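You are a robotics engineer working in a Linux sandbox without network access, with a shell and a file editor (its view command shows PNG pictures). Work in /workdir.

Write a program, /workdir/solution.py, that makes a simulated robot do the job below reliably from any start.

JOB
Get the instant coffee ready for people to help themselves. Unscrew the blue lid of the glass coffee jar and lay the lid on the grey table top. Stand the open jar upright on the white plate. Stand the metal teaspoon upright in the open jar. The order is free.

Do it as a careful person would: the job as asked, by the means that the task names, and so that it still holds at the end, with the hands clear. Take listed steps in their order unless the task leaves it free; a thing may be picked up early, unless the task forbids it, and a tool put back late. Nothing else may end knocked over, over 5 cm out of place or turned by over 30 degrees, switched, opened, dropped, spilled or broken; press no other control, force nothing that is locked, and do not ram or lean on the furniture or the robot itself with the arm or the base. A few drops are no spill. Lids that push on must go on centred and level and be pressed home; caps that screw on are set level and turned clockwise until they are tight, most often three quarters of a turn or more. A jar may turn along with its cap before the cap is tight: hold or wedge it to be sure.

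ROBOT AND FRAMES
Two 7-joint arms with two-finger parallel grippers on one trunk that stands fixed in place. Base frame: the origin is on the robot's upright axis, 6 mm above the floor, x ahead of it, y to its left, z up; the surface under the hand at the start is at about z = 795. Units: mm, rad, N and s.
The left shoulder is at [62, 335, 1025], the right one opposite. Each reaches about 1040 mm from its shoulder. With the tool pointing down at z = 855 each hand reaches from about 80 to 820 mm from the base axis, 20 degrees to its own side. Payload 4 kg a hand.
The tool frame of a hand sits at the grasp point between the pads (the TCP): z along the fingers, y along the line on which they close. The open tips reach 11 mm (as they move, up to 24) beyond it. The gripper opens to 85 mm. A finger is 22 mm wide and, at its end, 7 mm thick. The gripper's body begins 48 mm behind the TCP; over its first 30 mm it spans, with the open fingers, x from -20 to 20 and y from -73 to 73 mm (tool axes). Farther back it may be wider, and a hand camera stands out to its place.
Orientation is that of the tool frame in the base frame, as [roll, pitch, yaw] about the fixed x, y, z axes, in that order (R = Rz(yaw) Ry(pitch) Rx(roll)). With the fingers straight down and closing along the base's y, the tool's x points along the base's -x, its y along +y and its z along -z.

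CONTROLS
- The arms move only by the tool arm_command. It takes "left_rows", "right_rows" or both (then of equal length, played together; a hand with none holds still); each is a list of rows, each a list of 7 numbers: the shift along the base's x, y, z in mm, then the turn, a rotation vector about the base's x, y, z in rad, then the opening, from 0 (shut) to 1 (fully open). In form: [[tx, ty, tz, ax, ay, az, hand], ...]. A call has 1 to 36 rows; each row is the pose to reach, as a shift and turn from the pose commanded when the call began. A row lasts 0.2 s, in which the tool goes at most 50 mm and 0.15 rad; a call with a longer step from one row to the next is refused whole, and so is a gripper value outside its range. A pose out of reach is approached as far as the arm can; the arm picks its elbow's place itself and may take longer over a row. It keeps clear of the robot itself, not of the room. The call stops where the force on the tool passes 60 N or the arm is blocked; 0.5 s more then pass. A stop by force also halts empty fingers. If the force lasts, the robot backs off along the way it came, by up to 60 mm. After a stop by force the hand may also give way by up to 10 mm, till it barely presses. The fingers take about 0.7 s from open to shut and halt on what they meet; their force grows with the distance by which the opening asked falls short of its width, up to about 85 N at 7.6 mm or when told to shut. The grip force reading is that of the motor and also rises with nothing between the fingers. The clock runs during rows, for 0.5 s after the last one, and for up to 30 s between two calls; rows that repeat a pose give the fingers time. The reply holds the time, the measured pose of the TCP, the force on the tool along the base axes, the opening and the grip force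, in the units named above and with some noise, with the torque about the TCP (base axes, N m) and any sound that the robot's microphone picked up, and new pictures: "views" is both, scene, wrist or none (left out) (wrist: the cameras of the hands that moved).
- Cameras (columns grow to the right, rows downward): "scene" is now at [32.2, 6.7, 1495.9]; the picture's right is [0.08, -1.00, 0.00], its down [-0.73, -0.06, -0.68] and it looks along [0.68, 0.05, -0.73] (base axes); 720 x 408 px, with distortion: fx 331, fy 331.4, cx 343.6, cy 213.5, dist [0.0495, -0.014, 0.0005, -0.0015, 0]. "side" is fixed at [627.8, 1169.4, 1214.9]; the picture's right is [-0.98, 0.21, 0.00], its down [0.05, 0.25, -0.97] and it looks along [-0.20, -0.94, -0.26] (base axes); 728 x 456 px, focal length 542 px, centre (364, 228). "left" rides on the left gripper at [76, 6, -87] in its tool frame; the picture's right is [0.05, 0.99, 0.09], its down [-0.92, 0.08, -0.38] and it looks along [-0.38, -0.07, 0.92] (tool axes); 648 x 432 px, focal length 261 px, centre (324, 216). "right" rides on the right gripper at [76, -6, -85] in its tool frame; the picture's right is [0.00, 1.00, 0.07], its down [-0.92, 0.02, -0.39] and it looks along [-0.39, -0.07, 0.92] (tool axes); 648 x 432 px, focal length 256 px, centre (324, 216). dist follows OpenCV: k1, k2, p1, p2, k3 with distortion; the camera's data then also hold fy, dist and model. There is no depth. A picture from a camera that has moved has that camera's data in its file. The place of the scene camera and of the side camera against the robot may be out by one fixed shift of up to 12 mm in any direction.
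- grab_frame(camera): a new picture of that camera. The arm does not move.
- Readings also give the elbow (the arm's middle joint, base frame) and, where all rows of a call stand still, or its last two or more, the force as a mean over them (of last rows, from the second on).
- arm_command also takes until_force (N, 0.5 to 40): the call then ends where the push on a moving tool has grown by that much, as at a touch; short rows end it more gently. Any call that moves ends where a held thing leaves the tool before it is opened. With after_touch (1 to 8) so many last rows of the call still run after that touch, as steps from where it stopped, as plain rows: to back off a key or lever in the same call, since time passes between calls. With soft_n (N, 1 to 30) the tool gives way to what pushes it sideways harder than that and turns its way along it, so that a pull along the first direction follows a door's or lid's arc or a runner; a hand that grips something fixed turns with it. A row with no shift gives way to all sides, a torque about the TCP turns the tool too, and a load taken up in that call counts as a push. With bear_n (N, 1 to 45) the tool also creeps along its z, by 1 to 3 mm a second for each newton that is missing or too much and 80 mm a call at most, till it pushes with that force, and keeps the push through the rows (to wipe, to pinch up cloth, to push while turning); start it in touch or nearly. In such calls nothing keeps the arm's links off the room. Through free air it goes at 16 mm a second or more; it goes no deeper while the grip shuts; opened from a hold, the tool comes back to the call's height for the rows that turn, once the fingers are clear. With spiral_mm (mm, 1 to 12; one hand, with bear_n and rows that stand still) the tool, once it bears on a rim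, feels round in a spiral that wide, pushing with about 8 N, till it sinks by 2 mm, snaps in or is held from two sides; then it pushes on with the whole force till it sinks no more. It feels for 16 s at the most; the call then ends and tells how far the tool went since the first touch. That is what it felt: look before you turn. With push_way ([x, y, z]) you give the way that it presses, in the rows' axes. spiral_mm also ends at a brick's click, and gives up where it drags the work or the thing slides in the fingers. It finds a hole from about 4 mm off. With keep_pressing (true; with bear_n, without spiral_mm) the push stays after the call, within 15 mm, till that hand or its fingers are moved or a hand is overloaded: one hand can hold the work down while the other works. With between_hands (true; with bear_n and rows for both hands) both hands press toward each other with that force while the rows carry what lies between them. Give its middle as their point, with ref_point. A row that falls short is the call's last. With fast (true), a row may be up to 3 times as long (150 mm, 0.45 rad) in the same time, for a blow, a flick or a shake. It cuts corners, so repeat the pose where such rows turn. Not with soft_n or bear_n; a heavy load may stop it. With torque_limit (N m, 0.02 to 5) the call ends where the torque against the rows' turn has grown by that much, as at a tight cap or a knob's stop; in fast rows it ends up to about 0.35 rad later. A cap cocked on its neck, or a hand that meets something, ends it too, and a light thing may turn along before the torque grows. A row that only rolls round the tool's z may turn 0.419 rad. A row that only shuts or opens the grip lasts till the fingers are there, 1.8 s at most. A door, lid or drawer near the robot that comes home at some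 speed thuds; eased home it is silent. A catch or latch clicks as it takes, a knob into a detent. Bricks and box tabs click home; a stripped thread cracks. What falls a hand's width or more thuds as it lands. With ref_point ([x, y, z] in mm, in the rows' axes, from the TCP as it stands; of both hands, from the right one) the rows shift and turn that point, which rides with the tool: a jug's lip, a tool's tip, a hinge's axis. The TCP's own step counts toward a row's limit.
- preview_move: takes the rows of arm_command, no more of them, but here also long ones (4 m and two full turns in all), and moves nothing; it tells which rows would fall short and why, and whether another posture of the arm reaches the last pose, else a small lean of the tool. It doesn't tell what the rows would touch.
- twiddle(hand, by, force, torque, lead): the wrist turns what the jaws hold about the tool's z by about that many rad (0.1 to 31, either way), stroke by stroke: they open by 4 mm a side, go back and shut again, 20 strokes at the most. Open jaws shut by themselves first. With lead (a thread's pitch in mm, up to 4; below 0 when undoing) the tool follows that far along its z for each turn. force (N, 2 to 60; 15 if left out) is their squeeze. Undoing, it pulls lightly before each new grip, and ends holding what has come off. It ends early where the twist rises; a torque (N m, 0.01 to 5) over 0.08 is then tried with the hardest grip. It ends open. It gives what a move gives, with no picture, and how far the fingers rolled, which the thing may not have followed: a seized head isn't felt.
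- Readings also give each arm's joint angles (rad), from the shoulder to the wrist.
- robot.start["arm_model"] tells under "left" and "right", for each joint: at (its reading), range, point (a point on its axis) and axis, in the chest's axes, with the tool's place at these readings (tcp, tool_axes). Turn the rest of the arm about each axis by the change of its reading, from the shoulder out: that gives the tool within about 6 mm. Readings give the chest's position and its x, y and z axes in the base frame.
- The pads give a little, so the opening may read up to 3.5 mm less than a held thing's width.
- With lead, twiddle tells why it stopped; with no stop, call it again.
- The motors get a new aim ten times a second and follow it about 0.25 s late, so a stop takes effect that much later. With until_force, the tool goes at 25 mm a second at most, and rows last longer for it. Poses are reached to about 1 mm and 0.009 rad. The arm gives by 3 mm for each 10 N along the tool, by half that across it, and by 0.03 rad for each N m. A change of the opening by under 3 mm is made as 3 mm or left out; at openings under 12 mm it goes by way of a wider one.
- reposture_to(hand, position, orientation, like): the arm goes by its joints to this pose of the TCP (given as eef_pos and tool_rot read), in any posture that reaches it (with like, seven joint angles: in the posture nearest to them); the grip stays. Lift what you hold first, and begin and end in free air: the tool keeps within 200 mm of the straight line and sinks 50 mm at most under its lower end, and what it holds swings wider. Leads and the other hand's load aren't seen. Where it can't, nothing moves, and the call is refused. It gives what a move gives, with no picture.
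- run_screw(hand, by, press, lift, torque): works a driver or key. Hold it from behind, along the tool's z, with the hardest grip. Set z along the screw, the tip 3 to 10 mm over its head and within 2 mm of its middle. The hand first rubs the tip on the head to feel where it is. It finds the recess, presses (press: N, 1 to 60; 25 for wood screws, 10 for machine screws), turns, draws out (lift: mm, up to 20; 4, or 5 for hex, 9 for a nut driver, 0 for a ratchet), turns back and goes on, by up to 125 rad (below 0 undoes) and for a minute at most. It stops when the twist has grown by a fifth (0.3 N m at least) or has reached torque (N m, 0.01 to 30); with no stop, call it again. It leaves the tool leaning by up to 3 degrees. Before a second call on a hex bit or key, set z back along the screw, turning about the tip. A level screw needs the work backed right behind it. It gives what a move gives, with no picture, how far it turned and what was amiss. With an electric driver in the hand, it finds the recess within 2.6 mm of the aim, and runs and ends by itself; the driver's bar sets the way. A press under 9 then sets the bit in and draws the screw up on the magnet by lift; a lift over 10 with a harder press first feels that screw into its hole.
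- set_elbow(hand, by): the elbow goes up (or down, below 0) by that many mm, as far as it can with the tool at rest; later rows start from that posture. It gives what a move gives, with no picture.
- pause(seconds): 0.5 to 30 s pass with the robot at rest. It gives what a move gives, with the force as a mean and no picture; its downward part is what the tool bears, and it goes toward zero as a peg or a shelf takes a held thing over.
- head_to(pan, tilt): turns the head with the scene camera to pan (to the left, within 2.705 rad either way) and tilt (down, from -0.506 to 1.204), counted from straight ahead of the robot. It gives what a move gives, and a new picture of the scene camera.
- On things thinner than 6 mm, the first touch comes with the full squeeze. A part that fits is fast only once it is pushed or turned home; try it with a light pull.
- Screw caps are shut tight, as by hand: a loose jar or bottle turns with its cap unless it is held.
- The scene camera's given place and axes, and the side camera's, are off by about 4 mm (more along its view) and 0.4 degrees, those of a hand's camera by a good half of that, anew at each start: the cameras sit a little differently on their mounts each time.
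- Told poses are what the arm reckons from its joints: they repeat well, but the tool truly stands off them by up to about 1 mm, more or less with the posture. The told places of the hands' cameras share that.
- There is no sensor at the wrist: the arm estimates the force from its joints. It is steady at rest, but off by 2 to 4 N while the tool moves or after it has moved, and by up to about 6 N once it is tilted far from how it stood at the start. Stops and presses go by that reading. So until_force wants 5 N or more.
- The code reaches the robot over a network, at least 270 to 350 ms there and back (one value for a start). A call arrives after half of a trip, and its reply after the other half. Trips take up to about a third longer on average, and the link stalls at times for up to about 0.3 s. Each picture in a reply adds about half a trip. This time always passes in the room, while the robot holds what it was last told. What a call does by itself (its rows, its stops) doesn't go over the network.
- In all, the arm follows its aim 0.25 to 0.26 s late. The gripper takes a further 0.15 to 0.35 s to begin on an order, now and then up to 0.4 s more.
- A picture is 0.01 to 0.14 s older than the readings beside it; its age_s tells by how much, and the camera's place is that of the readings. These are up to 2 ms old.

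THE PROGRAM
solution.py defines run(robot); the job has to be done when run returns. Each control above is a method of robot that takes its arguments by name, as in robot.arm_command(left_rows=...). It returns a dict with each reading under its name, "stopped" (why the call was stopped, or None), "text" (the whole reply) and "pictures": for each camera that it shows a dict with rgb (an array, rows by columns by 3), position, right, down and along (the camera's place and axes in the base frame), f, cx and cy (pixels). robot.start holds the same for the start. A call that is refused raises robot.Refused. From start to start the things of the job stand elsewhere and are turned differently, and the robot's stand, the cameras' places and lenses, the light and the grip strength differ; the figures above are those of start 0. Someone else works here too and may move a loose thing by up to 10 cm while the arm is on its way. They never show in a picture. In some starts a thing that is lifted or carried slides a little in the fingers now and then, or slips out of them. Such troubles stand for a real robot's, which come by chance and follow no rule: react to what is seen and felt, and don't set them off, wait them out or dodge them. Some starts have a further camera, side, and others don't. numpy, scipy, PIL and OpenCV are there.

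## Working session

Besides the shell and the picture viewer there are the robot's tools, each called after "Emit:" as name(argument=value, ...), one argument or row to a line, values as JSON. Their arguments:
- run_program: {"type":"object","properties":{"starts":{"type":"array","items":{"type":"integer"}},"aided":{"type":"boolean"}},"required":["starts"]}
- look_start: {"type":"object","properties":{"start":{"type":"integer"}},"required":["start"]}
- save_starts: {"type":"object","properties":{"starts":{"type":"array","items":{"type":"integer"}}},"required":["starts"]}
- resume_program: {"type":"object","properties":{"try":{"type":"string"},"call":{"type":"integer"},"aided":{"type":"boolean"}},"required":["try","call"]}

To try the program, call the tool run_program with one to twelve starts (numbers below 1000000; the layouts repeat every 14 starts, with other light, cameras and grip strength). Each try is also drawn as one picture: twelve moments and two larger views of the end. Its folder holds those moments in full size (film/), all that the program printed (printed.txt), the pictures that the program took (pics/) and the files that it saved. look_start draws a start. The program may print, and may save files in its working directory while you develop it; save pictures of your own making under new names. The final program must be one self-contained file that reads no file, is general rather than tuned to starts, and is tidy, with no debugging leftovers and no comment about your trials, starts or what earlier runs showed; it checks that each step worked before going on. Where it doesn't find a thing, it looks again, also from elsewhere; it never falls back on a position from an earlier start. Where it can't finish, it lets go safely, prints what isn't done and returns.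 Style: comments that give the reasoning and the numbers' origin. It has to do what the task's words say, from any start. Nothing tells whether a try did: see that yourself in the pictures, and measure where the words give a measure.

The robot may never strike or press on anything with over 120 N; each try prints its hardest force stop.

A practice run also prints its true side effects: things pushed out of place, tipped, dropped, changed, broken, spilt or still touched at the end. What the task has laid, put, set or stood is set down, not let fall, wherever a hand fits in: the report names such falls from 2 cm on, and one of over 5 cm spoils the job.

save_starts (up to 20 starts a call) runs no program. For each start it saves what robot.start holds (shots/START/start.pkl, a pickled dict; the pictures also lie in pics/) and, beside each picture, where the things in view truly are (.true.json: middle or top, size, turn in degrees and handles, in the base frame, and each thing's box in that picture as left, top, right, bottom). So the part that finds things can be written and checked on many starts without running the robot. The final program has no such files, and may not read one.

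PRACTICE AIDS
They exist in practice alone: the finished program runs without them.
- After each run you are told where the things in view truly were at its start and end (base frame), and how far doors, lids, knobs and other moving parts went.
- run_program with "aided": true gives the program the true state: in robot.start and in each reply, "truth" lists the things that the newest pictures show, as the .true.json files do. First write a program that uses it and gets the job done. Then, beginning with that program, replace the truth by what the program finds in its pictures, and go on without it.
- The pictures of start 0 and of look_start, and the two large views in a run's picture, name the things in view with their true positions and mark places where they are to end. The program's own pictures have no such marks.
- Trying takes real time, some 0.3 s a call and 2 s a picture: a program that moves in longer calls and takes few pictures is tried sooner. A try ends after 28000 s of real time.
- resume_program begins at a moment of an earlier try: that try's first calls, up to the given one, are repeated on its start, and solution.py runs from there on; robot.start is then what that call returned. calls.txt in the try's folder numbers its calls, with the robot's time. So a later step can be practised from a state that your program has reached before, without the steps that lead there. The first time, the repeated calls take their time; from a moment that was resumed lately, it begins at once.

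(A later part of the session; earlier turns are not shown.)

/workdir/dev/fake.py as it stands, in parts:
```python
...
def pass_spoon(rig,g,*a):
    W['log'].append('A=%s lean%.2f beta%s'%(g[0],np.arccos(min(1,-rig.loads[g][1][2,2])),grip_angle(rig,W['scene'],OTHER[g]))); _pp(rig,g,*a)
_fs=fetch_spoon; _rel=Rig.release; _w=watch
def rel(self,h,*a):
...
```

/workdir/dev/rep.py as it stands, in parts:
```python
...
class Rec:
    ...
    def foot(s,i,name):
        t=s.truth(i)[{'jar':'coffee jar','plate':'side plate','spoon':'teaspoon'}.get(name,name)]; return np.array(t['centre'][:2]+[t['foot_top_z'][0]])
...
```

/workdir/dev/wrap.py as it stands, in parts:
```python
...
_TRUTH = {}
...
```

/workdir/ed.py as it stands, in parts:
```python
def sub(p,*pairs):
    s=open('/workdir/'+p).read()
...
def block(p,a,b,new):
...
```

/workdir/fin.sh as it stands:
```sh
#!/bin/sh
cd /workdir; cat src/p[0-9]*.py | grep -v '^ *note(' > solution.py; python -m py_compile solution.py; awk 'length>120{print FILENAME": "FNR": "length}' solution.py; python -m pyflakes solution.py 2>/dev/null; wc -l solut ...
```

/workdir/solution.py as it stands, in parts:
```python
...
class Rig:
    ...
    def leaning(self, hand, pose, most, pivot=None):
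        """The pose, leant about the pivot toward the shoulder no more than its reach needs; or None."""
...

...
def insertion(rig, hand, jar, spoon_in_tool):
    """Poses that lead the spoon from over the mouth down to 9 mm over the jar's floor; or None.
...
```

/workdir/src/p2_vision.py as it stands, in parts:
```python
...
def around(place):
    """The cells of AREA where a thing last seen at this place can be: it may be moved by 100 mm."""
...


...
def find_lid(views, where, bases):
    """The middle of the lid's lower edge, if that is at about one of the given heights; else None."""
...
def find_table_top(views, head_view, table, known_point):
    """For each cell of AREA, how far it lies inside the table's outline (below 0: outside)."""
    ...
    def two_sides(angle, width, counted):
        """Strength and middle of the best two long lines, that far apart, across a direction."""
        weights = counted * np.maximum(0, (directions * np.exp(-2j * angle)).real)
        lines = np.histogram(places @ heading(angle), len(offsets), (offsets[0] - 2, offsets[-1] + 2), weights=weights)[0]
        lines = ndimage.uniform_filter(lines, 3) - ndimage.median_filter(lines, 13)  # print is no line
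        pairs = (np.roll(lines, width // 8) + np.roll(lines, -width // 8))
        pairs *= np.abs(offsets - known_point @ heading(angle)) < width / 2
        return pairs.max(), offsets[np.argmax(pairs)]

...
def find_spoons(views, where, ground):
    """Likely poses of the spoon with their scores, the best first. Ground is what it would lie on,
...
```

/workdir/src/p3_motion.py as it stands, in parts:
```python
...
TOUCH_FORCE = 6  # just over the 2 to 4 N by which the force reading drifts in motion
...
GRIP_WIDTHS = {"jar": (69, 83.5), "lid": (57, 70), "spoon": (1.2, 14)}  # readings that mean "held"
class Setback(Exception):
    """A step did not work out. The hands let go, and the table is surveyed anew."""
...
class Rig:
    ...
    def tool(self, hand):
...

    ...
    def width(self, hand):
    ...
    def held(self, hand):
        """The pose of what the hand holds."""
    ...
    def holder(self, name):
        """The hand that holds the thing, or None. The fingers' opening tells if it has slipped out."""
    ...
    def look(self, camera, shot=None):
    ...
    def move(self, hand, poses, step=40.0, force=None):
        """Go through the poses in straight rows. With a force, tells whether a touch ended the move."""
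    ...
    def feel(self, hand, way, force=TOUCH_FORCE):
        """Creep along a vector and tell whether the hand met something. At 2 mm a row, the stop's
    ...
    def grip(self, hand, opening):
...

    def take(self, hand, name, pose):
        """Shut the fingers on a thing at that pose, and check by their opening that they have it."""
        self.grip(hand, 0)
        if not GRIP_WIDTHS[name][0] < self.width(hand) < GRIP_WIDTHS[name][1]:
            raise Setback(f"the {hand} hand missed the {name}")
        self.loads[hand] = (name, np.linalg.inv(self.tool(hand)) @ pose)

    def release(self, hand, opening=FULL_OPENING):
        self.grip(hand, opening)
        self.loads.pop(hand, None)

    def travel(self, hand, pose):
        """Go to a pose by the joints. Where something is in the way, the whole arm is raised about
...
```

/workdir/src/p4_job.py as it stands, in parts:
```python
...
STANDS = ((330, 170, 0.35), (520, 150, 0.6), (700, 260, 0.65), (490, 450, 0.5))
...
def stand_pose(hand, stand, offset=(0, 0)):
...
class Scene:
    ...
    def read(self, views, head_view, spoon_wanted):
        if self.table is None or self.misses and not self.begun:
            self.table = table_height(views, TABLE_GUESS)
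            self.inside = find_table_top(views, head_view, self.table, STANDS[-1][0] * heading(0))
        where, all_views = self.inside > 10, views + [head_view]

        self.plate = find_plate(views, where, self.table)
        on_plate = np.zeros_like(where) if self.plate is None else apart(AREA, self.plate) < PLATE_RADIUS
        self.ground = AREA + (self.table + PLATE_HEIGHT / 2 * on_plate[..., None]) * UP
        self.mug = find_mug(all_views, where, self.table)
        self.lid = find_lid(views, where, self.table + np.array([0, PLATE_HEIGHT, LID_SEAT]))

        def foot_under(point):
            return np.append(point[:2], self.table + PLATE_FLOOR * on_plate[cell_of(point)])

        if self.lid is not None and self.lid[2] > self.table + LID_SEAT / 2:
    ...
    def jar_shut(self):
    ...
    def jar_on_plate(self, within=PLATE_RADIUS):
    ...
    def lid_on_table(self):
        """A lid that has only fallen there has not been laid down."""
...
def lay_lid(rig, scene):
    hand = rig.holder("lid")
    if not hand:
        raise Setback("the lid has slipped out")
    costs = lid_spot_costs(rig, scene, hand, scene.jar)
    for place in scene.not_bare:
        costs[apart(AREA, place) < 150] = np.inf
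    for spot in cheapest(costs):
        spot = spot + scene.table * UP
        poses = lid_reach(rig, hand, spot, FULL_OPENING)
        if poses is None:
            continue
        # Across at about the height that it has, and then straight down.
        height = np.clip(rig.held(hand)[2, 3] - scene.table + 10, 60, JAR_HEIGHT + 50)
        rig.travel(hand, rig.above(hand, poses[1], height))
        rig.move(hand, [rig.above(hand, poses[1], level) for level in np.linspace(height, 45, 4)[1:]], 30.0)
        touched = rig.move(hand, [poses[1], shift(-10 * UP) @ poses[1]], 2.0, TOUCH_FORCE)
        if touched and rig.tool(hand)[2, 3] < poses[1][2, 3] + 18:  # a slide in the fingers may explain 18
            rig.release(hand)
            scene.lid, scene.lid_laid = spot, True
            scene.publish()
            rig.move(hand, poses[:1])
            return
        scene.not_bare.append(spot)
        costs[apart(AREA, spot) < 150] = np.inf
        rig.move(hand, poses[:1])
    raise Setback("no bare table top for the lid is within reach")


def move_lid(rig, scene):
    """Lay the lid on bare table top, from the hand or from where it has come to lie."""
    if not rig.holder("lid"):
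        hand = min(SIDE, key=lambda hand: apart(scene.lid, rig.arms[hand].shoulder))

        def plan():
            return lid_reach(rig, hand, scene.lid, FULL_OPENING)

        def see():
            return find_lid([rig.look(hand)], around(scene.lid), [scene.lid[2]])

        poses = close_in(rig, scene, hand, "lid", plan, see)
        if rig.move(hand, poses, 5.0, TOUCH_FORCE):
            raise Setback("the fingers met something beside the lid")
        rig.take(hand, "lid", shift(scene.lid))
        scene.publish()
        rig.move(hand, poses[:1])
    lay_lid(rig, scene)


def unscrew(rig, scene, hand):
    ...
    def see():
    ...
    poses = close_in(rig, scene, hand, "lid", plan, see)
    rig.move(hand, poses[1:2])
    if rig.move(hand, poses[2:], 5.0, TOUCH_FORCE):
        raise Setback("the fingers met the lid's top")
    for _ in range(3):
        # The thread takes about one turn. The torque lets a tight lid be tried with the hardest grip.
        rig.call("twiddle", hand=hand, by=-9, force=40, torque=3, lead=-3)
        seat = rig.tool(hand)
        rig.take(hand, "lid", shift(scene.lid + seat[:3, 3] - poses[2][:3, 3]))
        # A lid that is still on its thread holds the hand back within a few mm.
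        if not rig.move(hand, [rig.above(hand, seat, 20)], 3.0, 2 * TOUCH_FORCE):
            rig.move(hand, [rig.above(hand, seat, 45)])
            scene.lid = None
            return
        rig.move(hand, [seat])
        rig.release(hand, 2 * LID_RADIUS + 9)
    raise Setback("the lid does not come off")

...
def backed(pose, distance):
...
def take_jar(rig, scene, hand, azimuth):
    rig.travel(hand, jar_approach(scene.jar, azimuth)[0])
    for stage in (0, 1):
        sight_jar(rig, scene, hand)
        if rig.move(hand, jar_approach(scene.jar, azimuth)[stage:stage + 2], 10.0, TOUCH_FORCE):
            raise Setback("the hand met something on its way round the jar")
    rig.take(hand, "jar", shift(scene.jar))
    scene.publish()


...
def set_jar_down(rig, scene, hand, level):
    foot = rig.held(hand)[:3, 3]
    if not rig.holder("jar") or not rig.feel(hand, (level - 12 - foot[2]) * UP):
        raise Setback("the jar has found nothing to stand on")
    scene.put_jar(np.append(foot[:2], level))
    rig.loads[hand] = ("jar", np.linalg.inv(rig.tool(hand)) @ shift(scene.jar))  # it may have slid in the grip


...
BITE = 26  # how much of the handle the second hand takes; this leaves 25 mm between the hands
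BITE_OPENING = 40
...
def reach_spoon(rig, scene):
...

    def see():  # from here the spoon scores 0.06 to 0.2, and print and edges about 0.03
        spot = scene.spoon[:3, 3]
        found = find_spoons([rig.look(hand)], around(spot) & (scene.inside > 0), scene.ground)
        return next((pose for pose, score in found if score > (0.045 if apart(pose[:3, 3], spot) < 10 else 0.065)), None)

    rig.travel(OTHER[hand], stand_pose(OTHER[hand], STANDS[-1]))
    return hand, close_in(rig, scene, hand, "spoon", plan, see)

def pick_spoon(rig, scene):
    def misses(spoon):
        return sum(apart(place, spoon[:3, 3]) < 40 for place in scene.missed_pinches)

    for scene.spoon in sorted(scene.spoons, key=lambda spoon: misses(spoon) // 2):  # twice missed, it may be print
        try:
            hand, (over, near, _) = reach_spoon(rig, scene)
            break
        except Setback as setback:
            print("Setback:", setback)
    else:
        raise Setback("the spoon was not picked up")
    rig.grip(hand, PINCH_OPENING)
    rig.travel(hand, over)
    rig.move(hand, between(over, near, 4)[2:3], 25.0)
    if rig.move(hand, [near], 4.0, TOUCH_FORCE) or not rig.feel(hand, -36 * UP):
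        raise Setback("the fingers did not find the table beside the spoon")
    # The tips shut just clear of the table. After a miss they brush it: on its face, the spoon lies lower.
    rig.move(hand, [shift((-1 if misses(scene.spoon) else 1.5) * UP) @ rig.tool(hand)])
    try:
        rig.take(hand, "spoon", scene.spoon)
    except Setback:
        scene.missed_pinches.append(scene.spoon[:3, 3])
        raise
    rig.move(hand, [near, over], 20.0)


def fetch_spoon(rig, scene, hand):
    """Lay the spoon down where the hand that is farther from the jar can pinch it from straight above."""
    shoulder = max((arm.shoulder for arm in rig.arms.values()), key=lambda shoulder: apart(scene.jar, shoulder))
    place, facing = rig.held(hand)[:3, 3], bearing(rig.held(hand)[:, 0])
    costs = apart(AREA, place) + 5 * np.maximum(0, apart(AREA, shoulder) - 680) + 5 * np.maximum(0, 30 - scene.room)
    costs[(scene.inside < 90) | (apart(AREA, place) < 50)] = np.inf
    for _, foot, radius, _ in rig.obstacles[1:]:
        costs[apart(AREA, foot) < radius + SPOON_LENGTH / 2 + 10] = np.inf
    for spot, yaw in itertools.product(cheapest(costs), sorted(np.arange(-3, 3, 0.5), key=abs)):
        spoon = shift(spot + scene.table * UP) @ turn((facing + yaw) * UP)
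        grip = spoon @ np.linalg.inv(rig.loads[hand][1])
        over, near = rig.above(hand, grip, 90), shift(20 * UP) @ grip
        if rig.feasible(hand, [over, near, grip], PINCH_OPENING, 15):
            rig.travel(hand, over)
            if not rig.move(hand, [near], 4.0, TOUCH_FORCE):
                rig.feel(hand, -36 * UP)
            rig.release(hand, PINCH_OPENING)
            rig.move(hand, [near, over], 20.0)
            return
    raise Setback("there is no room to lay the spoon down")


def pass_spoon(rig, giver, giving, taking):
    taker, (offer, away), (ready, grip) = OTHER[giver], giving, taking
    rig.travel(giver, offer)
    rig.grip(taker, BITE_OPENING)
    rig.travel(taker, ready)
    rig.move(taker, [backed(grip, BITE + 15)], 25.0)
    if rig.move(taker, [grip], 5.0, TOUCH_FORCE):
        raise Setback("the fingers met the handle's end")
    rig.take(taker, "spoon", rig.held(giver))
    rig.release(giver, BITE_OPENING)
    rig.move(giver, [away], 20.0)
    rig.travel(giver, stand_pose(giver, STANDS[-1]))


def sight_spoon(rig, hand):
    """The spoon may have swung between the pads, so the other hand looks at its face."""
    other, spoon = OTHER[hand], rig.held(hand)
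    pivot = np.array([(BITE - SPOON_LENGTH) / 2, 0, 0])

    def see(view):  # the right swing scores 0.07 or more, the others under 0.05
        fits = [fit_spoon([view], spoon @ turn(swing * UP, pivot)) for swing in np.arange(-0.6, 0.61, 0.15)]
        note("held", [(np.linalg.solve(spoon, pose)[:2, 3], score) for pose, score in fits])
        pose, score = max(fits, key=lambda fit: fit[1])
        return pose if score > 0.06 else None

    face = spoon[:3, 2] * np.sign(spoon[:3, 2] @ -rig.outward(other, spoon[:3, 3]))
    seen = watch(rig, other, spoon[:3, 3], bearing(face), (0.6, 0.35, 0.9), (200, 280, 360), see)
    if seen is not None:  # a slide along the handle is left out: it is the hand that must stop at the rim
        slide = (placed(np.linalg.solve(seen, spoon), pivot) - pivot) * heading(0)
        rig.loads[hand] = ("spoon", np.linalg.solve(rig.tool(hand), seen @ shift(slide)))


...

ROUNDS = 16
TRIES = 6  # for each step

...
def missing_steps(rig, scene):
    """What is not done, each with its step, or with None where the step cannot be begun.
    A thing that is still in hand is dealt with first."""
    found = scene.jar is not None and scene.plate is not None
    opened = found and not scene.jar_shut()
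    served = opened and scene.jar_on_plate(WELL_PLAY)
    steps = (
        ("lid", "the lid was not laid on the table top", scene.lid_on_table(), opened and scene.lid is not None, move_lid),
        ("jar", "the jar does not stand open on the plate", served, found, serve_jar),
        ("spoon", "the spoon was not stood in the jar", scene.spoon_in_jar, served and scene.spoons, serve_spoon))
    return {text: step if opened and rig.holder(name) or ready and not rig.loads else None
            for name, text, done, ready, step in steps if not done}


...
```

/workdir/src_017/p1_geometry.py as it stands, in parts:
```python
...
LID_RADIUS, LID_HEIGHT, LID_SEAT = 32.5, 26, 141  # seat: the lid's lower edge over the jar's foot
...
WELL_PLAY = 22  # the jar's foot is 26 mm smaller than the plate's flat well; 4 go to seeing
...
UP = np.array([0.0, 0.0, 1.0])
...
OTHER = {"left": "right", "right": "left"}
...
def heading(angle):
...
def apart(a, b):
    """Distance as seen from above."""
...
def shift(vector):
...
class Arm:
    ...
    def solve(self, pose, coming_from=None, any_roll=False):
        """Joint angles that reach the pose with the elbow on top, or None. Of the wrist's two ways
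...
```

```bash
cd /workdir && PYTHONPATH=. python - <<'EOF'
from ed import *
block('src/p3_motion.py','    def take(','    def release(','''    def take(self, hand, name, pose):
        """Shut the fingers on a thing at that pose, and tell by their opening whether they have it."""
        self.grip(hand, 0)
        if GRIP_WIDTHS[name][0] < self.width(hand) < GRIP_WIDTHS[name][1]:
            self.loads[hand] = (name, np.linalg.solve(self.tool(hand), pose))
        return hand in self.loads

''')
sub('src/p4_job.py',
'''        if rig.move(hand, poses, 5.0, TOUCH_FORCE):
            raise Setback("the fingers met something beside the lid")
        rig.take(hand, "lid", shift(scene.lid))
''','''        if rig.move(hand, poses, 5.0, TOUCH_FORCE) or not rig.take(hand, "lid", shift(scene.lid)):
            raise Setback("the fingers did not get round the lid")
''',
'''        rig.take(hand, "lid", shift(scene.lid + seat[:3, 3] - poses[2][:3, 3]))
''','''        if not rig.take(hand, "lid", shift(scene.lid + seat[:3, 3] - poses[2][:3, 3])):
            raise Setback("the fingers have lost the lid")
''',
'''    rig.take(hand, "jar", shift(scene.jar))
''','''    if not rig.take(hand, "jar", shift(scene.jar)):
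        raise Setback("the fingers missed the jar")
''',
'''    try:
        rig.take(hand, "spoon", scene.spoon)
    except Setback:
        scene.missed_pinches.append(scene.spoon[:3, 3])
        raise
''','''    if not rig.take(hand, "spoon", scene.spoon):
        scene.missed_pinches.append(scene.spoon[:3, 3])
        raise Setback("the fingers missed the spoon")
''',
'''        touched = rig.move(hand, [poses[1], shift(-10 * UP) @ poses[1]], 2.0, TOUCH_FORCE)
''','''        # Should the lid slide up between the pads as it lands, the tips feel the table 7 mm later.
        touched = rig.move(hand, [poses[1], shift(-22 * UP) @ poses[1]], 2.0, TOUCH_FORCE)
''',
'''    if not rig.holder("jar") or not rig.feel(hand, (level - 12 - foot[2]) * UP):
        raise Setback("the jar has found nothing to stand on")
''','''    rig.feel(hand, (level - 12 - foot[2]) * UP)  # with no touch by then, it stands and the pads slide on it
''',
'''            self.inside = find_table_top(views, head_view, self.table, STANDS[-1][0] * heading(0))
''','''            self.inside = find_table_top(views, head_view, self.table, STANDS[-1][0] * heading(0))
            lid = find_lid(views, self.inside > 10, [self.table + LID_SEAT])
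            if lid is not None:  # the lid on the jar is nearer to the cameras and tells the height twice as well
                self.table = (self.table + 2 * (lid[2] - LID_SEAT)) / 3
''',
'ROUNDS = 16\nTRIES = 6 ','ROUNDS = 20\nTRIES = 8 ',
'''        spot = scene.spoon[:3, 3]
        found = find_spoons([rig.look(hand)], around(spot) & (scene.inside > 0), scene.ground)
        return next((pose for pose, score in found if score > (0.045 if apart(pose[:3, 3], spot) < 10 else 0.065)), None)
''','''        spot = scene.spoon[:3, 3]
        for pose, score in find_spoons([rig.look(hand)], around(spot) & (scene.inside > 0), scene.ground):
            if score > (0.037 if apart(pose[:3, 3], spot) < 10 else 0.06):
                return pose
        return None
''',
'''    def see():  # from here the spoon scores 0.06 to 0.2, and print and edges about 0.03
''','''    def see():  # from here print scores about 0.03, the spoon on print 0.04 or more, on bare top 0.08 or more
''',
'''        if poses is None:
            fetch_spoon(rig, scene, hand)
            return
        pass_spoon(rig, hand, *poses)
''','''        if poses is None or not pass_spoon(rig, hand, *poses):
            lay_spoon(rig, scene, hand)
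            raise Setback("the spoon could not be passed on as it was held")
''',
'def fetch_spoon(','def lay_spoon(',
'''    opened = found and not scene.jar_shut()
    served = opened and scene.jar_on_plate(WELL_PLAY)
    steps = (
        ("lid", "the lid was not laid on the table top", scene.lid_on_table(), opened and scene.lid is not None, move_lid),
''','''    opened = found and not scene.jar_shut()
    lid_loose = opened and scene.lid is not None
    served = opened and scene.jar_on_plate(WELL_PLAY)
    steps = (
        ("lid", "the lid was not laid on the table top", scene.lid_on_table(), lid_loose, move_lid),
''')
block('src/p4_job.py','def pass_spoon(','def sight_spoon(','''def pass_spoon(rig, giver, giving, taking):
    """Tells whether the other hand got the handle. Either way, the empty hand then goes to rest."""
    taker, (offer, away), (ready, grip) = OTHER[giver], giving, taking
    rig.travel(giver, offer)
    rig.grip(taker, BITE_OPENING)
    rig.travel(taker, ready)
    rig.move(taker, [backed(grip, BITE + 15)], 25.0)
    passed = not rig.move(taker, [grip], 5.0, TOUCH_FORCE) and rig.take(taker, "spoon", rig.held(giver))
    empty, way_out = (giver, away) if passed else (taker, ready)
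    rig.release(empty, BITE_OPENING)
    rig.move(empty, [way_out], 20.0)
    rig.travel(empty, stand_pose(empty, STANDS[-1]))
    return passed


''')
sub('src/p2_vision.py','''        lines = np.histogram(places @ heading(angle), len(offsets), (offsets[0] - 2, offsets[-1] + 2), weights=weights)[0]
''','''        lines, _ = np.histogram(places @ heading(angle), np.append(offsets - 2, offsets[-1] + 2), weights=weights)
''')
sub('dev/fake.py','_fs=fetch_spoon','_fs=lay_spoon','def fetch_spoon','def lay_spoon')
EOF
./fin.sh; ./mk.sh;  (timeout 500 python dev/fake.py "range(0,25)" > /tmp/f1 2>&1 & timeout 500 python dev/fake.py "range(1000,1025)" ; wait; cat /tmp/f1) | cut -c1-260; grep -n "pick_spoon\|reach_spoon" runs/019_start37/log.txt | head -2 | cut -c1-80;  grep -n "pick_spoon\|reach_spoon" runs/019_start43/log.txt | head -2 | cut -c1-80; grep -n "pick_spoon\|reach_spoon" runs/019_start38/log.txt | head -2 | cut -c1-80
```

```text
1655 solution.py
1000 J[ 582.9 -119.7] P[672.8 221.9] S[411.2  14.4]@-109 M[ 725.2 -401.4] n56 2s H=r az1.2 ['plate', 'plate'] | A=r lean0.00 beta0 | Setback: the right hand has lost what it held | Done
1001 J[ 697.1 -240.3] P[835.3 178.3] S[858.6   5.6]@151 M[ 720.1 -509.6] n57 2s H=l az-1.0 ['stay', 'plate'] | A=r lean0.50 beta0.3 | Setback: the right hand has lost what it held | Done
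1002 J[520.5  45.6] P[ 384.4 -216. ] S[ 659.5 -431.8]@12 M[523.2 418.6] n55 2s H=r az1.5 ['plate', 'plate'] | A=r lean0.00 beta0 | Setback: the right hand has lost what it held | Done
1003 J[ 555.1 -116.6] P[ 425.6 -385.3] S[ 818.5 -502.4]@140 M[455.  453.4] n55 2s H=l az-1.4 ['plate', 'plate'] | A=r lean0.25 beta0.3 | Setback: the right hand has lost what it held | Done
1004 J[323.5 217.7] P[324.  -94.4] S[ 250.  -330.4]@-56 M[330.9 456.6] n57 3s H=r az1.9 ['plate', 'plate'] | A=r lean0.35 beta0 | Setback: the right hand has lost what it held | Done
1005 J[814.  -80.1] P[709.6 360.9] S[674.7 476.1]@-154 M[ 767.1 -300.1] n75 7s H=l az-0.8 ['[590.  60.]', 'plate'] | FETCH l [622.  56.] | Setback: the spoon could not be passed on as it was held | A=r lean0.00 beta0 | Setback: the right hand has lost what it 
1006 J[783.8 -35.1] P[799.5 194. ] S[521.7  52.6]@73 M[ 677.9 -522.6] n58 3s H=l az-1.0 ['[630.   0.]', 'plate'] | A=r lean0.00 beta0.2 | Setback: the right hand has lost what it held | Done
1007 J[606.9 111.7] P[652.4 360. ] S[489.4  74.9]@143 M[ 697.7 -330.2] n59 4s H=l az-1.2 ['[450. 200.]', 'plate'] | A=r lean0.00 beta0 | Setback: the right hand has lost what it held | Done
1008 J[405.9 144.3] P[480.8 -39.3] S[ 731.4 -279.6]@-70 M[415.5 566.3] n55 3s H=r az1.7 ['plate', 'plate'] | A=r lean0.00 beta0 | Setback: the right hand has lost what it held | Done
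1009 J[ 661. -297.] P[698.8 227.2] S[358.2 266. ]@86 M[ 794.3 -509.8] n55 2s H=r az0.9 ['plate', 'plate'] | A=r lean0.00 beta0 | Setback: the right hand has lost what it held | Done
1010 J[765.4  -0.6] P[796.8 312.8] S[454.1 238.9]@-136 M[ 783.1 -486.1] n59 6s H=l az-0.9 ['[590.  60.]', 'plate'] | A=r lean0.00 beta0.1 | Setback: the right hand has lost what it held | Done
1011 J[451.3 -53.7] P[ 355.  -314.9] S[ 564.7 -310.3]@-38 M[345.1 474.5] n53 2s H=l az-1.7 ['plate', 'plate'] | A=r lean0.00 beta0 | Setback: the right hand has lost what it held | !nowatch3 | Done
1012 J[422.2 -40.4] P[ 469.2 -400.6] S[ 587.2 -100.3]@135 M[363.2 381.9] n54 3s H=l az-2.0 ['plate', 'plate'] | A=l lean0.00 beta0 | Setback: the left hand has lost what it held | Done
1013 J[689.  -14.9] P[629.8 296.7] S[314.9 161.3]@-59 M[ 616.6 -549.2] n55 2s H=r az1.2 ['plate', 'plate'] | A=r lean0.00 beta0 | Setback: the right hand has lost what it held | Done
1014 J[641.1  44.6] P[744.4 333.9] S[472.2 298.5]@-6 M[ 762.9 -454.8] n59 4s H=l az-1.2 ['[590.  60.]', 'plate'] | A=r lean0.15 beta0 | Setback: the right hand has lost what it held | Done
1015 J[685.2 103.3] P[625.2 325. ] S[539.2 493.9]@37 M[ 725.4 -308.8] n75 6s H=r az1.2 ['plate', 'plate'] | FETCH l [528. 164.] | Setback: the spoon could not be passed on as it was held | A=r lean0.00 beta0 | Setback: the right hand has lost what it held | Do
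1016 J[752.4  -0.7] P[703.6 298.4] S[405.9 313. ]@118 M[ 799.1 -461.3] n58 6s H=l az-0.9 ['[590.  60.]', 'plate'] | A=r lean0.05 beta0 | Setback: the right hand has lost what it held | Done
1017 J[797.   90.7] P[751.  303.6] S[490.7 473. ]@8 M[ 705.3 -473. ] n74 8s H=l az-0.8 ['[550. 100.]', 'plate'] | FETCH l [442.  36.] | Setback: the spoon could not be passed on as it was held | A=r lean0.00 beta0 | Setback: the right hand has lost what it hel
1018 J[ 328.5 -187.7] P[ 340.7 -443.4] S[565.9 -79.5]@61 M[266.  359.1] n54 2s H=l az-1.9 ['plate', 'plate'] | A=l lean0.00 beta0 | Setback: the left hand has lost what it held | Done
1019 J[655.2  58.8] P[671.5 312.4] S[521.7 241.4]@160 M[ 592.3 -475.5] n59 4s H=l az-1.1 ['[570.  80.]', 'plate'] | A=r lean0.10 beta0 | Setback: the right hand has lost what it held | Done
1020 J[711.9   4.4] P[780.3 352.6] S[604.1 243.4]@84 M[ 804.8 -393.2] n60 6s H=l az-1.1 ['[570.  80.]', 'plate'] | A=r lean0.35 beta0.1 | Setback: the right hand has lost what it held | Done
1021 J[653.4 -18.5] P[750.4 290.9] S[496.9  16.4]@54 M[ 709.2 -399.9] n58 4s H=l az-1.2 ['[630.   0.]', 'plate'] | A=r lean0.00 beta0 | Setback: the right hand has lost what it held | Done
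1022 J[ 686.5 -138.3] P[654.7 405.2] S[545.6 533.4]@63 M[ 736.2 -389.9] n76 9s H=l az-1.1 ['[570.  80.]', 'plate'] | FETCH l [530. 162.] | Setback: the spoon could not be passed on as it was held | A=r lean0.00 beta0 | Setback: the right hand has lost what it 
1023 J[ 640.3 -125.3] P[756.6 194.3] S[581.3  59.4]@33 M[ 685. -475.] n55 2s H=l az-1.3 ['stay', 'plate'] | A=r lean0.00 beta0 | Setback: the right hand has lost what it held | Done
1024 J[657.4 119.2] P[733.5 355.9] S[463.9 386.6]@175 M[ 780.5 -430. ] n59 5s H=l az-1.0 ['[570.  80.]', 'plate'] | A=r lean0.35 beta0 | Setback: the right hand has lost what it held | Done
0 J[227.4  43.7] P[ 249.2 -151.2] S[380.2 109.2]@13 M[237.6 470.6] n55 2s H=l az-2.2 ['plate', 'plate'] | A=l lean0.00 beta0 | Setback: the left hand has lost what it held | Done
1 J[ 724.1 -196.1] P[751.3 247.1] S[ 738.6 -289.1]@33 M[ 730.7 -506.3] n58 4s H=l az-1.1 ['[610.  20.]', 'plate'] | A=r lean0.00 beta0 | Setback: the right hand has lost what it held | Done
2 J[ 649.3 -156.5] P[625.3 128.6] S[ 558. -182.]@-92 M[ 649.  -433.6] n55 2s H=r az1.0 ['plate', 'plate'] | A=r lean0.00 beta0 | Setback: the right hand has lost what it held | Done
3 J[ 687.7 -141.8] P[729.1 172.5] S[ 704.9 -302. ]@-125 M[ 661. -569.] n56 3s H=l az-1.1 ['stay', 'plate'] | A=r lean0.00 beta0 | Setback: the right hand has lost what it held | Done
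4 J[591.6 124.8] P[623.2 347.2] S[ 623.2 -175.8]@-44 M[ 656. -376.] n60 3s H=l az-1.2 ['[530. 120.]', 'plate'] | A=r lean0.00 beta0 | Setback: the right hand has lost what it held | Done
5 J[606.6  37.7] P[672.8 377.8] S[ 784.2 -207.7]@-1 M[ 703.7 -378.4] n61 3s H=l az-1.2 ['[570.  80.]', 'plate'] | A=r lean0.05 beta0 | Setback: the right hand has lost what it held | Done
6 J[691.5 147.2] P[694.5 358.5] S[ 726.6 -238.2]@33 M[ 636.1 -410.8] n59 4s H=l az-1.0 ['[550. 100.]', 'plate'] | A=r lean0.00 beta0 | Setback: the right hand has lost what it held | Done
7 J[ 605.2 -216.7] P[683.3 265.8] S[ 692.9 -193.9]@-96 M[ 706.6 -489.1] n55 2s H=r az1.0 ['plate', 'plate'] | A=r lean0.00 beta0 | Setback: the right hand has lost what it held | Done
8 J[ 606.  -293.9] P[662.1  94.2] S[ 572.9 -110.3]@-71 M[ 696.4 -490.3] n55 2s H=r az1.0 ['plate', 'plate'] | A=r lean0.00 beta0 | Setback: the right hand has lost what it held | Done
9 J[321.8  36.1] P[ 272.4 -181.2] S[425.6 263.4]@22 M[361.  478.5] n55 2s H=l az-1.9 ['plate', 'plate'] | A=l lean0.00 beta0 | Setback: the left hand has lost what it held | Done
10 J[ 756.4 -260.9] P[705.4 285.5] S[ 672.6 -214.4]@-140 M[ 728.  -450.6] n68 7s H=r az0.6 ['[670. 120.]'] | H=l az-1.0 ['plate'] | A=r lean0.00 beta0 | Setback: the right hand has lost what it held | Done
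11 J[384.7 -56.1] P[ 422.5 -268.3] S[448.4 203.6]@115 M[439.4 529.4] n54 2s H=l az-1.8 ['plate', 'plate'] | A=l lean0.00 beta0 | Setback: the left hand has lost what it held | Done
12 J[ 386.5 -112. ] P[ 363.2 -405. ] S[280.5 228.2]@103 M[198.4 435.4] n54 2s H=l az-1.8 ['plate', 'plate'] | A=l lean0.15 beta0 | Setback: the left hand has lost what it held | Done
13 J[722.6 -57.7] P[615.1 252.7] S[ 738.6 -390.4]@176 M[ 779.9 -556. ] n56 2s H=r az1.0 ['plate', 'plate'] | A=r lean0.00 beta0 | Setback: the right hand has lost what it held | Done
14 J[450.  129.7] P[ 363.4 -129.8] S[482.9 372.6]@-11 M[387.1 513. ] n55 2s H=r az1.7 ['plate', 'plate'] | A=l lean0.00 beta0 | Setback: the left hand has lost what it held | Done
15 J[ 677.9 -182.6] P[718.2  24.4] S[ 715.2 -273.2]@167 M[ 753.7 -600.4] n55 2s H=l az-1.2 ['stay', 'plate'] | A=r lean0.00 beta0.1 | Setback: the right hand has lost what it held | Done
16 J[ 587.5 -117. ] P[648.2 381.8] S[670.  -15.2]@141 M[ 652.4 -312.7] n57 4s H=l az-1.4 ['stay', 'plate'] | A=r lean0.00 beta0 | Setback: the right hand has lost what it held | Done
17 J[ 639.1 -138.8] P[722.4 194.8] S[ 669.5 -392.9]@40 M[ 601.5 -561.2] n55 2s H=l az-1.3 ['stay', 'plate'] | A=r lean0.00 beta0 | Setback: the right hand has lost what it held | Done
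18 J[ 822.4 -128. ] P[785.8 293.9] S[ 810.  -321.8]@7 M[ 749.4 -521. ] n66 5s H=r az0.8 ['[690. 140.]'] | H=l az-1.0 ['plate'] | A=r lean0.15 beta0.1 | Setback: the right hand has lost what it held | Done
19 J[689.8 169.8] P[610.9 432.3] S[559.4  26.3]@-11 M[ 609.3 -408.7] n60 5s H=l az-0.9 ['[410. 200.]', 'plate'] | A=r lean0.00 beta0 | Setback: the right hand has lost what it held | Done
20 J[529.3 -79. ] P[618.8 185.4] S[ 645.8 -212.3]@119 M[ 622.9 -454.1] n56 2s H=r az1.4 ['plate', 'plate'] | A=r lean0.00 beta0 | Setback: the right hand has lost what it held | Done
21 J[625.5 103.1] P[657.5 322.5] S[615.6 -71. ]@127 M[ 784.1 -342.2] n59 4s H=l az-1.2 ['[550. 100.]', 'plate'] | A=r lean0.00 beta0 | Setback: the right hand has lost what it held | Done
22 J[ 778.8 -118.6] P[797.3 299. ] S[786.2 -25.5]@24 M[ 883.  -356.1] n59 6s H=l az-1.0 ['[630.   0.]', 'plate'] | A=r lean0.25 beta0.1 | Setback: the right hand has lost what it held | Done
23 J[251.2 165.7] P[ 317.3 -264.2] S[323.2 326. ]@-178 M[272.4 469.4] n55 2s H=l az-2.0 ['plate', 'plate'] | A=l lean0.05 beta0 | Setback: the left hand has lost what it held | Done
24 J[417.6 -84.9] P[ 340.2 -324.7] S[305.8  43.2]@33 M[325.7 458.4] n54 2s H=l az-1.8 ['plate', 'plate'] | A=l lean0.00 beta0 | Setback: the left hand has lost what it held | Done
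101:#68 t234 reach_spoon/close_in/travel R [ 609.  -222.2  904.2] F [-1.7  0.4  
105:#70 t237 serve_spoon/pick_spoon/grip R [ 608.9 -222.6  904.6] F [-1.8  0.4  
109:#72 t237 reach_spoon/close_in/travel R [ 613.6 -100.   916.6] F [-1.  -0.1  
113:#74 t241 serve_spoon/pick_spoon/grip R [ 613.7 -100.5  916.8] F [-0.9 -0.4  
108:#70 t223 reach_spoon/close_in/travel R [ 843.5 -141.2  917.2] F [ 1.   1.9 -
112:#72 t227 serve_spoon/pick_spoon/grip R [ 843.4 -141.7  917.2] F [ 1.1  1.9 -
```

```bash
cd /workdir && sed -i 's/; _pp(rig,g,\*a)$/; return _pp(rig,g,*a)/' dev/fake.py && (timeout 500 python dev/fake.py "range(0,12)" > /tmp/f1 2>&1 & timeout 500 python dev/fake.py "range(1000,1012)" ; wait; cat /tmp/f1) | cut -c1-260 | head -5
cat > dev/hooks.py <<'EOF'

# ---- development hooks: provoke rare states, chosen by layout ----
_H={'n':0}
def _layout(): 
    t=_TRUTH['side plate']['centre']; return _H.setdefault('L',min(((646,331,'spoon_near'),(636,339,'spoon_side'),(751,166,'lid_plate'),(717,375,'spoon_left'),(746,177,'lid_paper'),(691,-9,''),(694,361,'')),key=lambda p:apart(p[:2],t))[2])
_ss=stand_spoon; _ll=lay_lid
def stand_spoon(rig,scene,hand):
    L=_layout()
    if L.startswith('spoon') and not _H['n']:
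        _H['n']=1; p=insertion(rig,hand,scene.jar,rig.loads[hand][1])[0]
        off={'spoon_near':(-50,-45,0),'spoon_side':(10,-62,0),'spoon_left':(-220,80,-120)}[L]
        rig.travel(hand,shift(off)@p); rig.release(hand,20); raise Setback('HOOK dropped the spoon')
    _ss(rig,scene,hand)
def lay_lid(rig,scene):
    L=_layout(); hand=rig.holder('lid')
    if L.startswith('lid') and not _H['n']:
        _H['n']=1; to=scene.plate+(-75,15,0) if L=='lid_plate' else np.array([430.,100,scene.table])
        T=rig.tool(hand); d=to-T[:3,3]; d[2]=0
        rig.move(hand,[rig.leaning(hand,shift(d)@T,.5)]); rig.release(hand); raise Setback('HOOK dropped the lid')
    _ll(rig,scene)
EOF
cat src/p[0-9]*.py dev/wrap.py dev/hooks.py > solution.py; python -m py_compile solution.py
```

```text
1005 J[814.  -80.1] P[709.6 360.9] S[674.7 476.1]@-154 M[ 767.1 -300.1] n75 7s H=l az-0.8 ['[590.  60.]', 'plate'] | FETCH l [622.  56.] | Setback: the spoon could not be passed on as it was held | A=r lean0.00 beta0 | Done
1011 J[451.3 -53.7] P[ 355.  -314.9] S[ 564.7 -310.3]@-38 M[345.1 474.5] n53 2s H=l az-1.7 ['plate', 'plate'] | A=r lean0.00 beta0 | !nowatch3 | Done
```

Emit:
run_program(
  starts=[37,43,38,41,35,36,42],
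  aided=true,
)

```text
start 37: the program ran to its end; ended at 863 s after 329 calls; force stops 0; side effects: spoon was dropped, not set down; picture: runs/020_start37/film.png
truly, at the start (base frame, mm): coffee jar middle [632.0, -65.0, 872.0], turned -165.0 degrees; sorting table top top [454.0, -9.0, 790.0], turned -91.0 degrees; side plate middle [646.0, 331.0, 800.0], turned -25.0 degrees; teaspoon middle [601.0, -222.0, 797.0], turned 165.0 degrees; lid middle [632.0, -65.0, 944.0], turned -85.0 degrees; original contract middle [405.0, -151.0, 792.0], turned -97.0 degrees; requisition form middle [336.0, 123.0, 790.0], its own corners [[206.0, 242.0, 790.0], [188.0, 27.0, 790.0], [466.0, 4.0, 790.0], [484.0, 219.0, 790.0]], 100% lying open
truly, at the end (base frame, mm): coffee jar middle [650.0, 331.0, 878.0], turned -139.0 degrees; sorting table top top [454.0, -9.0, 790.0], turned -91.0 degrees; side plate middle [646.0, 331.0, 800.0], turned -25.0 degrees; teaspoon middle [587.0, 317.0, 804.0], turned -42.0 degrees; blank paper block middle [378.0, -471.0, 805.0], turned -89.0 degrees; mug middle [665.0, -424.0, 838.0], turned -136.0 degrees; lid middle [580.0, -309.0, 803.0], turned -35.0 degrees; circular middle [340.0, 393.0, 790.0], its own corners [[196.0, 496.0, 790.0], [204.0, 280.0, 790.0], [483.0, 290.0, 790.0], [475.0, 506.0, 790.0]], 100% lying open
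Setback: stopped in row 4 (right hand): the held thing left the tool; the commanded pose is now the measured one
Setback: stopped (right hand): the held thing left the tool; the commanded pose is now the measured one
Setback: HOOK dropped the spoon
Setback: the spoon is not where it was
Setback: the spoon is not where it was
Setback: no hand can get at the spoon
Setback: the spoon was not picked up
Setback: the spoon is not where it was
Setback: the spoon is not where it was
Setback: no hand can get at the spoon
Setback: the spoon was not picked up
Setback: the spoon is not where it was
Setback: the spoon is not where it was
Setback: no hand can get at the spoon
Setback: the spoon was not picked up
Setback: the spoon is not where it was
Setback: the spoon is not where it was
Setback: no hand can get at the spoon
Setback: the spoon was not picked up
Setback: the spoon is not where it was
Setback: the spoon is not where it was
Setback: no hand can get at the spoon
Setback: the spoon was not picked up
Not done: the spoon was not stood in the jar
calls 329 real 1674 cpu 157

start 43: the program ran to its end; ended at 526 s after 201 calls; force stops 0; side effects: none; picture: runs/020_start43/film.png
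truly, at the start (base frame, mm): coffee jar middle [573.0, 147.0, 885.0], turned -58.0 degrees; sorting table top top [462.0, -41.0, 803.0], turned -89.0 degrees; side plate middle [636.0, 339.0, 813.0], turned 102.0 degrees; teaspoon middle [623.0, -104.0, 810.0], turned -3.0 degrees; lid middle [572.0, 147.0, 957.0], turned -58.0 degrees; original contract middle [393.0, -192.0, 805.0], turned -87.0 degrees; requisition form middle [340.0, 88.0, 803.0], its own corners [[207.0, 203.0, 803.0], [195.0, -12.0, 804.0], [473.0, -28.0, 803.0], [486.0, 187.0, 803.0]], 100% lying open; circular middle [337.0, 358.0, 803.0], its own corners [[191.0, 456.0, 803.0], [205.0, 241.0, 803.0], [483.0, 259.0, 803.0], [470.0, 474.0, 803.0]], 100% lying open
truly, at the end (base frame, mm): coffee jar middle [635.0, 340.0, 891.0], turned -40.0 degrees; sorting table top top [462.0, -41.0, 803.0], turned -89.0 degrees; side plate middle [636.0, 339.0, 813.0], turned 102.0 degrees; teaspoon middle [635.0, 332.0, 895.0], turned -62.0 degrees; blank paper block middle [366.0, -436.0, 818.0], turned -84.0 degrees; mug middle [715.0, -423.0, 851.0], turned -64.0 degrees; circular middle [337.0, 358.0, 803.0], its own corners [[191.0, 456.0, 803.0], [205.0, 241.0, 803.0], [483.0, 259.0, 803.0], [470.0, 474.0, 803.0]], 100% lying open
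Setback: stopped in row 5 (right hand): the held thing left the tool; the commanded pose is now the measured one
Setback: stopped (right hand): the held thing left the tool; the commanded pose is now the measured one
Setback: the left hand cannot reach its aim
Done: the lid lies on the table, and the jar stands on the plate with the spoon in it.
calls 201 real 1118 cpu 61

start 38: the program ran to its end; ended at 1102 s after 432 calls; force stops 0; side effects: plate was pushed out of place; picture: runs/020_start38/film.png
truly, at the start (base frame, mm): coffee jar middle [724.0, -105.0, 881.0], turned 75.0 degrees; sorting table top top [621.0, -125.0, 800.0], turned -85.0 degrees; side plate middle [751.0, 166.0, 809.0], turned 43.0 degrees; teaspoon middle [849.0, -149.0, 807.0], turned -95.0 degrees; lid middle [724.0, -105.0, 953.0], turned 75.0 degrees; requisition form middle [490.0, -7.0, 800.0], its own corners [[348.0, 98.0, 800.0], [353.0, -118.0, 800.0], [632.0, -111.0, 800.0], [627.0, 104.0, 800.0]], 100% lying open; original contract middle [608.0, -311.0, 801.0], turned -90.0 degrees; circular middle [465.0, 262.0, 800.0], its own corners [[312.0, 349.0, 800.0], [343.0, 135.0, 800.0], [619.0, 175.0, 800.0], [588.0, 389.0, 800.0]], 100% lying open
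truly, at the end (base frame, mm): coffee jar middle [761.0, 120.0, 887.0], turned -175.0 degrees; sorting table top top [621.0, -125.0, 800.0], turned -85.0 degrees; side plate middle [790.0, 109.0, 809.0], turned 70.0 degrees; teaspoon middle [849.0, -149.0, 807.0], turned -95.0 degrees; blank paper block middle [594.0, -572.0, 814.0], turned -94.0 degrees; original contract middle [608.0, -311.0, 801.0], turned -90.0 degrees; circular middle [465.0, 262.0, 800.0], its own corners [[312.0, 349.0, 800.0], [343.0, 135.0, 800.0], [619.0, 175.0, 800.0], [588.0, 389.0, 800.0]], 100% lying open
Setback: HOOK dropped the lid
Setback: the left hand cannot get at the lid
Setback: the left hand cannot get at the lid
Setback: the left hand cannot get at the lid
Setback: the left hand cannot get at the lid
Setback: the left hand cannot get at the lid
Setback: the left hand cannot get at the lid
Setback: the left hand cannot get at the lid
Setback: the left hand cannot get at the lid
Setback: the jar is not where it was
Setback: the right hand cannot get at the lid
Setback: the right hand cannot get at the lid
Setback: the jar is not where it was
Setback: the right hand cannot get at the lid
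Setback: the jar is not where it was
Setback: the jar is not where it was
Not done: the lid was not laid on the table top; the jar does not stand open on the plate; the spoon was not stood in the jar
calls 432 real 2613 cpu 176

start 41: the program ran to its end; ended at 598 s after 216 calls; force stops 0; side effects: none; picture: runs/020_start41/film.png
truly, at the start (base frame, mm): coffee jar middle [684.0, -80.0, 883.0], turned -60.0 degrees; sorting table top top [513.0, 0.0, 801.0], turned -94.0 degrees; side plate middle [717.0, 375.0, 811.0], turned 169.0 degrees; teaspoon middle [603.0, -205.0, 808.0], turned 82.0 degrees; lid middle [684.0, -80.0, 955.0], turned -46.0 degrees; requisition form middle [404.0, 139.0, 802.0], its own corners [[282.0, 266.0, 802.0], [250.0, 53.0, 802.0], [526.0, 12.0, 802.0], [558.0, 225.0, 802.0]], 100% lying open; original contract middle [422.0, -108.0, 803.0], turned -95.0 degrees; circular middle [425.0, 408.0, 802.0], its own corners [[288.0, 520.0, 802.0], [283.0, 304.0, 802.0], [562.0, 297.0, 802.0], [567.0, 512.0, 802.0]], 100% lying open; blank paper block middle [380.0, -446.0, 816.0], turned -101.0 degrees
truly, at the end (base frame, mm): coffee jar middle [719.0, 375.0, 889.0], turned -19.0 degrees; sorting table top top [513.0, 0.0, 801.0], turned -94.0 degrees; side plate middle [717.0, 375.0, 811.0], turned 169.0 degrees; teaspoon middle [720.0, 369.0, 894.0], turned -48.0 degrees; blank paper block middle [380.0, -446.0, 816.0], turned -101.0 degrees; circular middle [425.0, 409.0, 802.0], its own corners [[288.0, 520.0, 802.0], [283.0, 304.0, 802.0], [562.0, 297.0, 802.0], [567.0, 513.0, 802.0]], 100% lying open; mug middle [717.0, -366.0, 849.0], turned -90.0 degrees
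Setback: the jar has been moved
Setback: HOOK dropped the spoon
Setback: the spoon could not be passed on as it was held
Done: the lid lies on the table, and the jar stands on the plate with the spoon in it.
calls 216 real 1291 cpu 79

start 35: the program ran to its end; ended at 462 s after 170 calls; force stops 0; side effects: none; picture: runs/020_start35/film.png
truly, at the start (base frame, mm): coffee jar middle [638.0, -32.0, 882.0], turned -80.0 degrees; sorting table top top [543.0, -26.0, 800.0], turned -89.0 degrees; side plate middle [746.0, 177.0, 810.0], turned 36.0 degrees; teaspoon middle [661.0, -301.0, 807.0], turned 8.0 degrees; lid middle [638.0, -32.0, 954.0], turned -39.0 degrees; requisition form middle [421.0, 102.0, 800.0], its own corners [[288.0, 217.0, 800.0], [276.0, 2.0, 800.0], [555.0, -13.0, 800.0], [566.0, 203.0, 800.0]], 100% lying open; original contract middle [427.0, -230.0, 802.0], turned -87.0 degrees; circular middle [417.0, 372.0, 800.0], its own corners [[270.0, 470.0, 800.0], [285.0, 255.0, 800.0], [563.0, 274.0, 800.0], [548.0, 490.0, 800.0]], 100% lying open
truly, at the end (base frame, mm): coffee jar middle [725.0, 96.0, 888.0], turned -78.0 degrees; sorting table top top [543.0, -26.0, 800.0], turned -89.0 degrees; side plate middle [724.0, 97.0, 810.0], turned 37.0 degrees; teaspoon middle [730.0, 88.0, 891.0], turned -39.0 degrees; blank paper block middle [426.0, -491.0, 815.0], turned -98.0 degrees; circular middle [417.0, 372.0, 800.0], its own corners [[270.0, 470.0, 800.0], [285.0, 255.0, 800.0], [563.0, 274.0, 800.0], [548.0, 490.0, 800.0]], 100% lying open; mug middle [712.0, -493.0, 848.0], turned -148.0 degrees; lid middle [612.0, 236.0, 813.0], turned -119.0 degrees
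Setback: HOOK dropped the lid
Done: the lid lies on the table, and the jar stands on the plate with the spoon in it.
calls 170 real 1085 cpu 50

start 36: the program ran to its end; ended at 349 s after 121 calls; force stops 0; side effects: none; picture: runs/020_start36/film.png
truly, at the start (base frame, mm): coffee jar middle [757.0, -219.0, 872.0], turned -164.0 degrees; sorting table top top [496.0, -26.0, 790.0], turned -94.0 degrees; side plate middle [691.0, -9.0, 800.0], turned -67.0 degrees; teaspoon middle [599.0, -363.0, 797.0], turned 166.0 degrees; blank paper block middle [342.0, -459.0, 805.0], turned -90.0 degrees; requisition form middle [384.0, 111.0, 791.0], its own corners [[260.0, 237.0, 791.0], [231.0, 23.0, 791.0], [508.0, -14.0, 791.0], [536.0, 200.0, 791.0]], 100% lying open; original contract middle [365.0, -164.0, 792.0], turned -91.0 degrees; mug middle [637.0, -476.0, 838.0], turned -144.0 degrees; lid middle [757.0, -219.0, 944.0], turned -164.0 degrees
truly, at the end (base frame, mm): coffee jar middle [690.0, -6.0, 878.0], turned -137.0 degrees; sorting table top top [496.0, -26.0, 790.0], turned -94.0 degrees; side plate middle [691.0, -9.0, 800.0], turned -67.0 degrees; teaspoon middle [688.0, -12.0, 883.0], turned -40.0 degrees; mug middle [637.0, -476.0, 838.0], turned -144.0 degrees; blank paper block middle [342.0, -459.0, 805.0], turned -90.0 degrees; circular middle [401.0, 381.0, 791.0], its own corners [[262.0, 490.0, 791.0], [260.0, 274.0, 791.0], [539.0, 271.0, 791.0], [541.0, 487.0, 791.0]], 100% lying open
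Done: the lid lies on the table, and the jar stands on the plate with the spoon in it.
calls 121 real 709 cpu 34

start 42: the program ran to its end; ended at 407 s after 150 calls; force stops 0; side effects: none; picture: runs/020_start42/film.png
truly, at the start (base frame, mm): coffee jar middle [738.0, 64.0, 876.0], turned -178.0 degrees; sorting table top top [524.0, 60.0, 795.0], turned -85.0 degrees; side plate middle [694.0, 361.0, 804.0], turned 163.0 degrees; teaspoon middle [661.0, -61.0, 802.0], turned 92.0 degrees; requisition form middle [394.0, 180.0, 795.0], its own corners [[253.0, 287.0, 795.0], [255.0, 71.0, 795.0], [534.0, 74.0, 795.0], [532.0, 290.0, 795.0]], 100% lying open; original contract middle [461.0, -126.0, 796.0], turned -76.0 degrees; circular middle [372.0, 449.0, 795.0], its own corners [[220.0, 538.0, 795.0], [248.0, 324.0, 795.0], [525.0, 361.0, 795.0], [496.0, 575.0, 795.0]], 100% lying open
truly, at the end (base frame, mm): coffee jar middle [696.0, 359.0, 882.0], turned -168.0 degrees; sorting table top top [524.0, 60.0, 795.0], turned -85.0 degrees; side plate middle [694.0, 361.0, 804.0], turned 163.0 degrees; teaspoon middle [693.0, 348.0, 888.0], turned -40.0 degrees; blank paper block middle [422.0, -409.0, 809.0], turned -89.0 degrees; circular middle [372.0, 449.0, 795.0], its own corners [[220.0, 538.0, 795.0], [248.0, 324.0, 795.0], [525.0, 361.0, 795.0], [496.0, 575.0, 795.0]], 100% lying open; mug middle [681.0, -306.0, 842.0], turned -92.0 degrees
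Setback: the fingers missed the spoon
Done: the lid lies on the table, and the jar stands on the plate with the spoon in it.
calls 150 real 883 cpu 46
```

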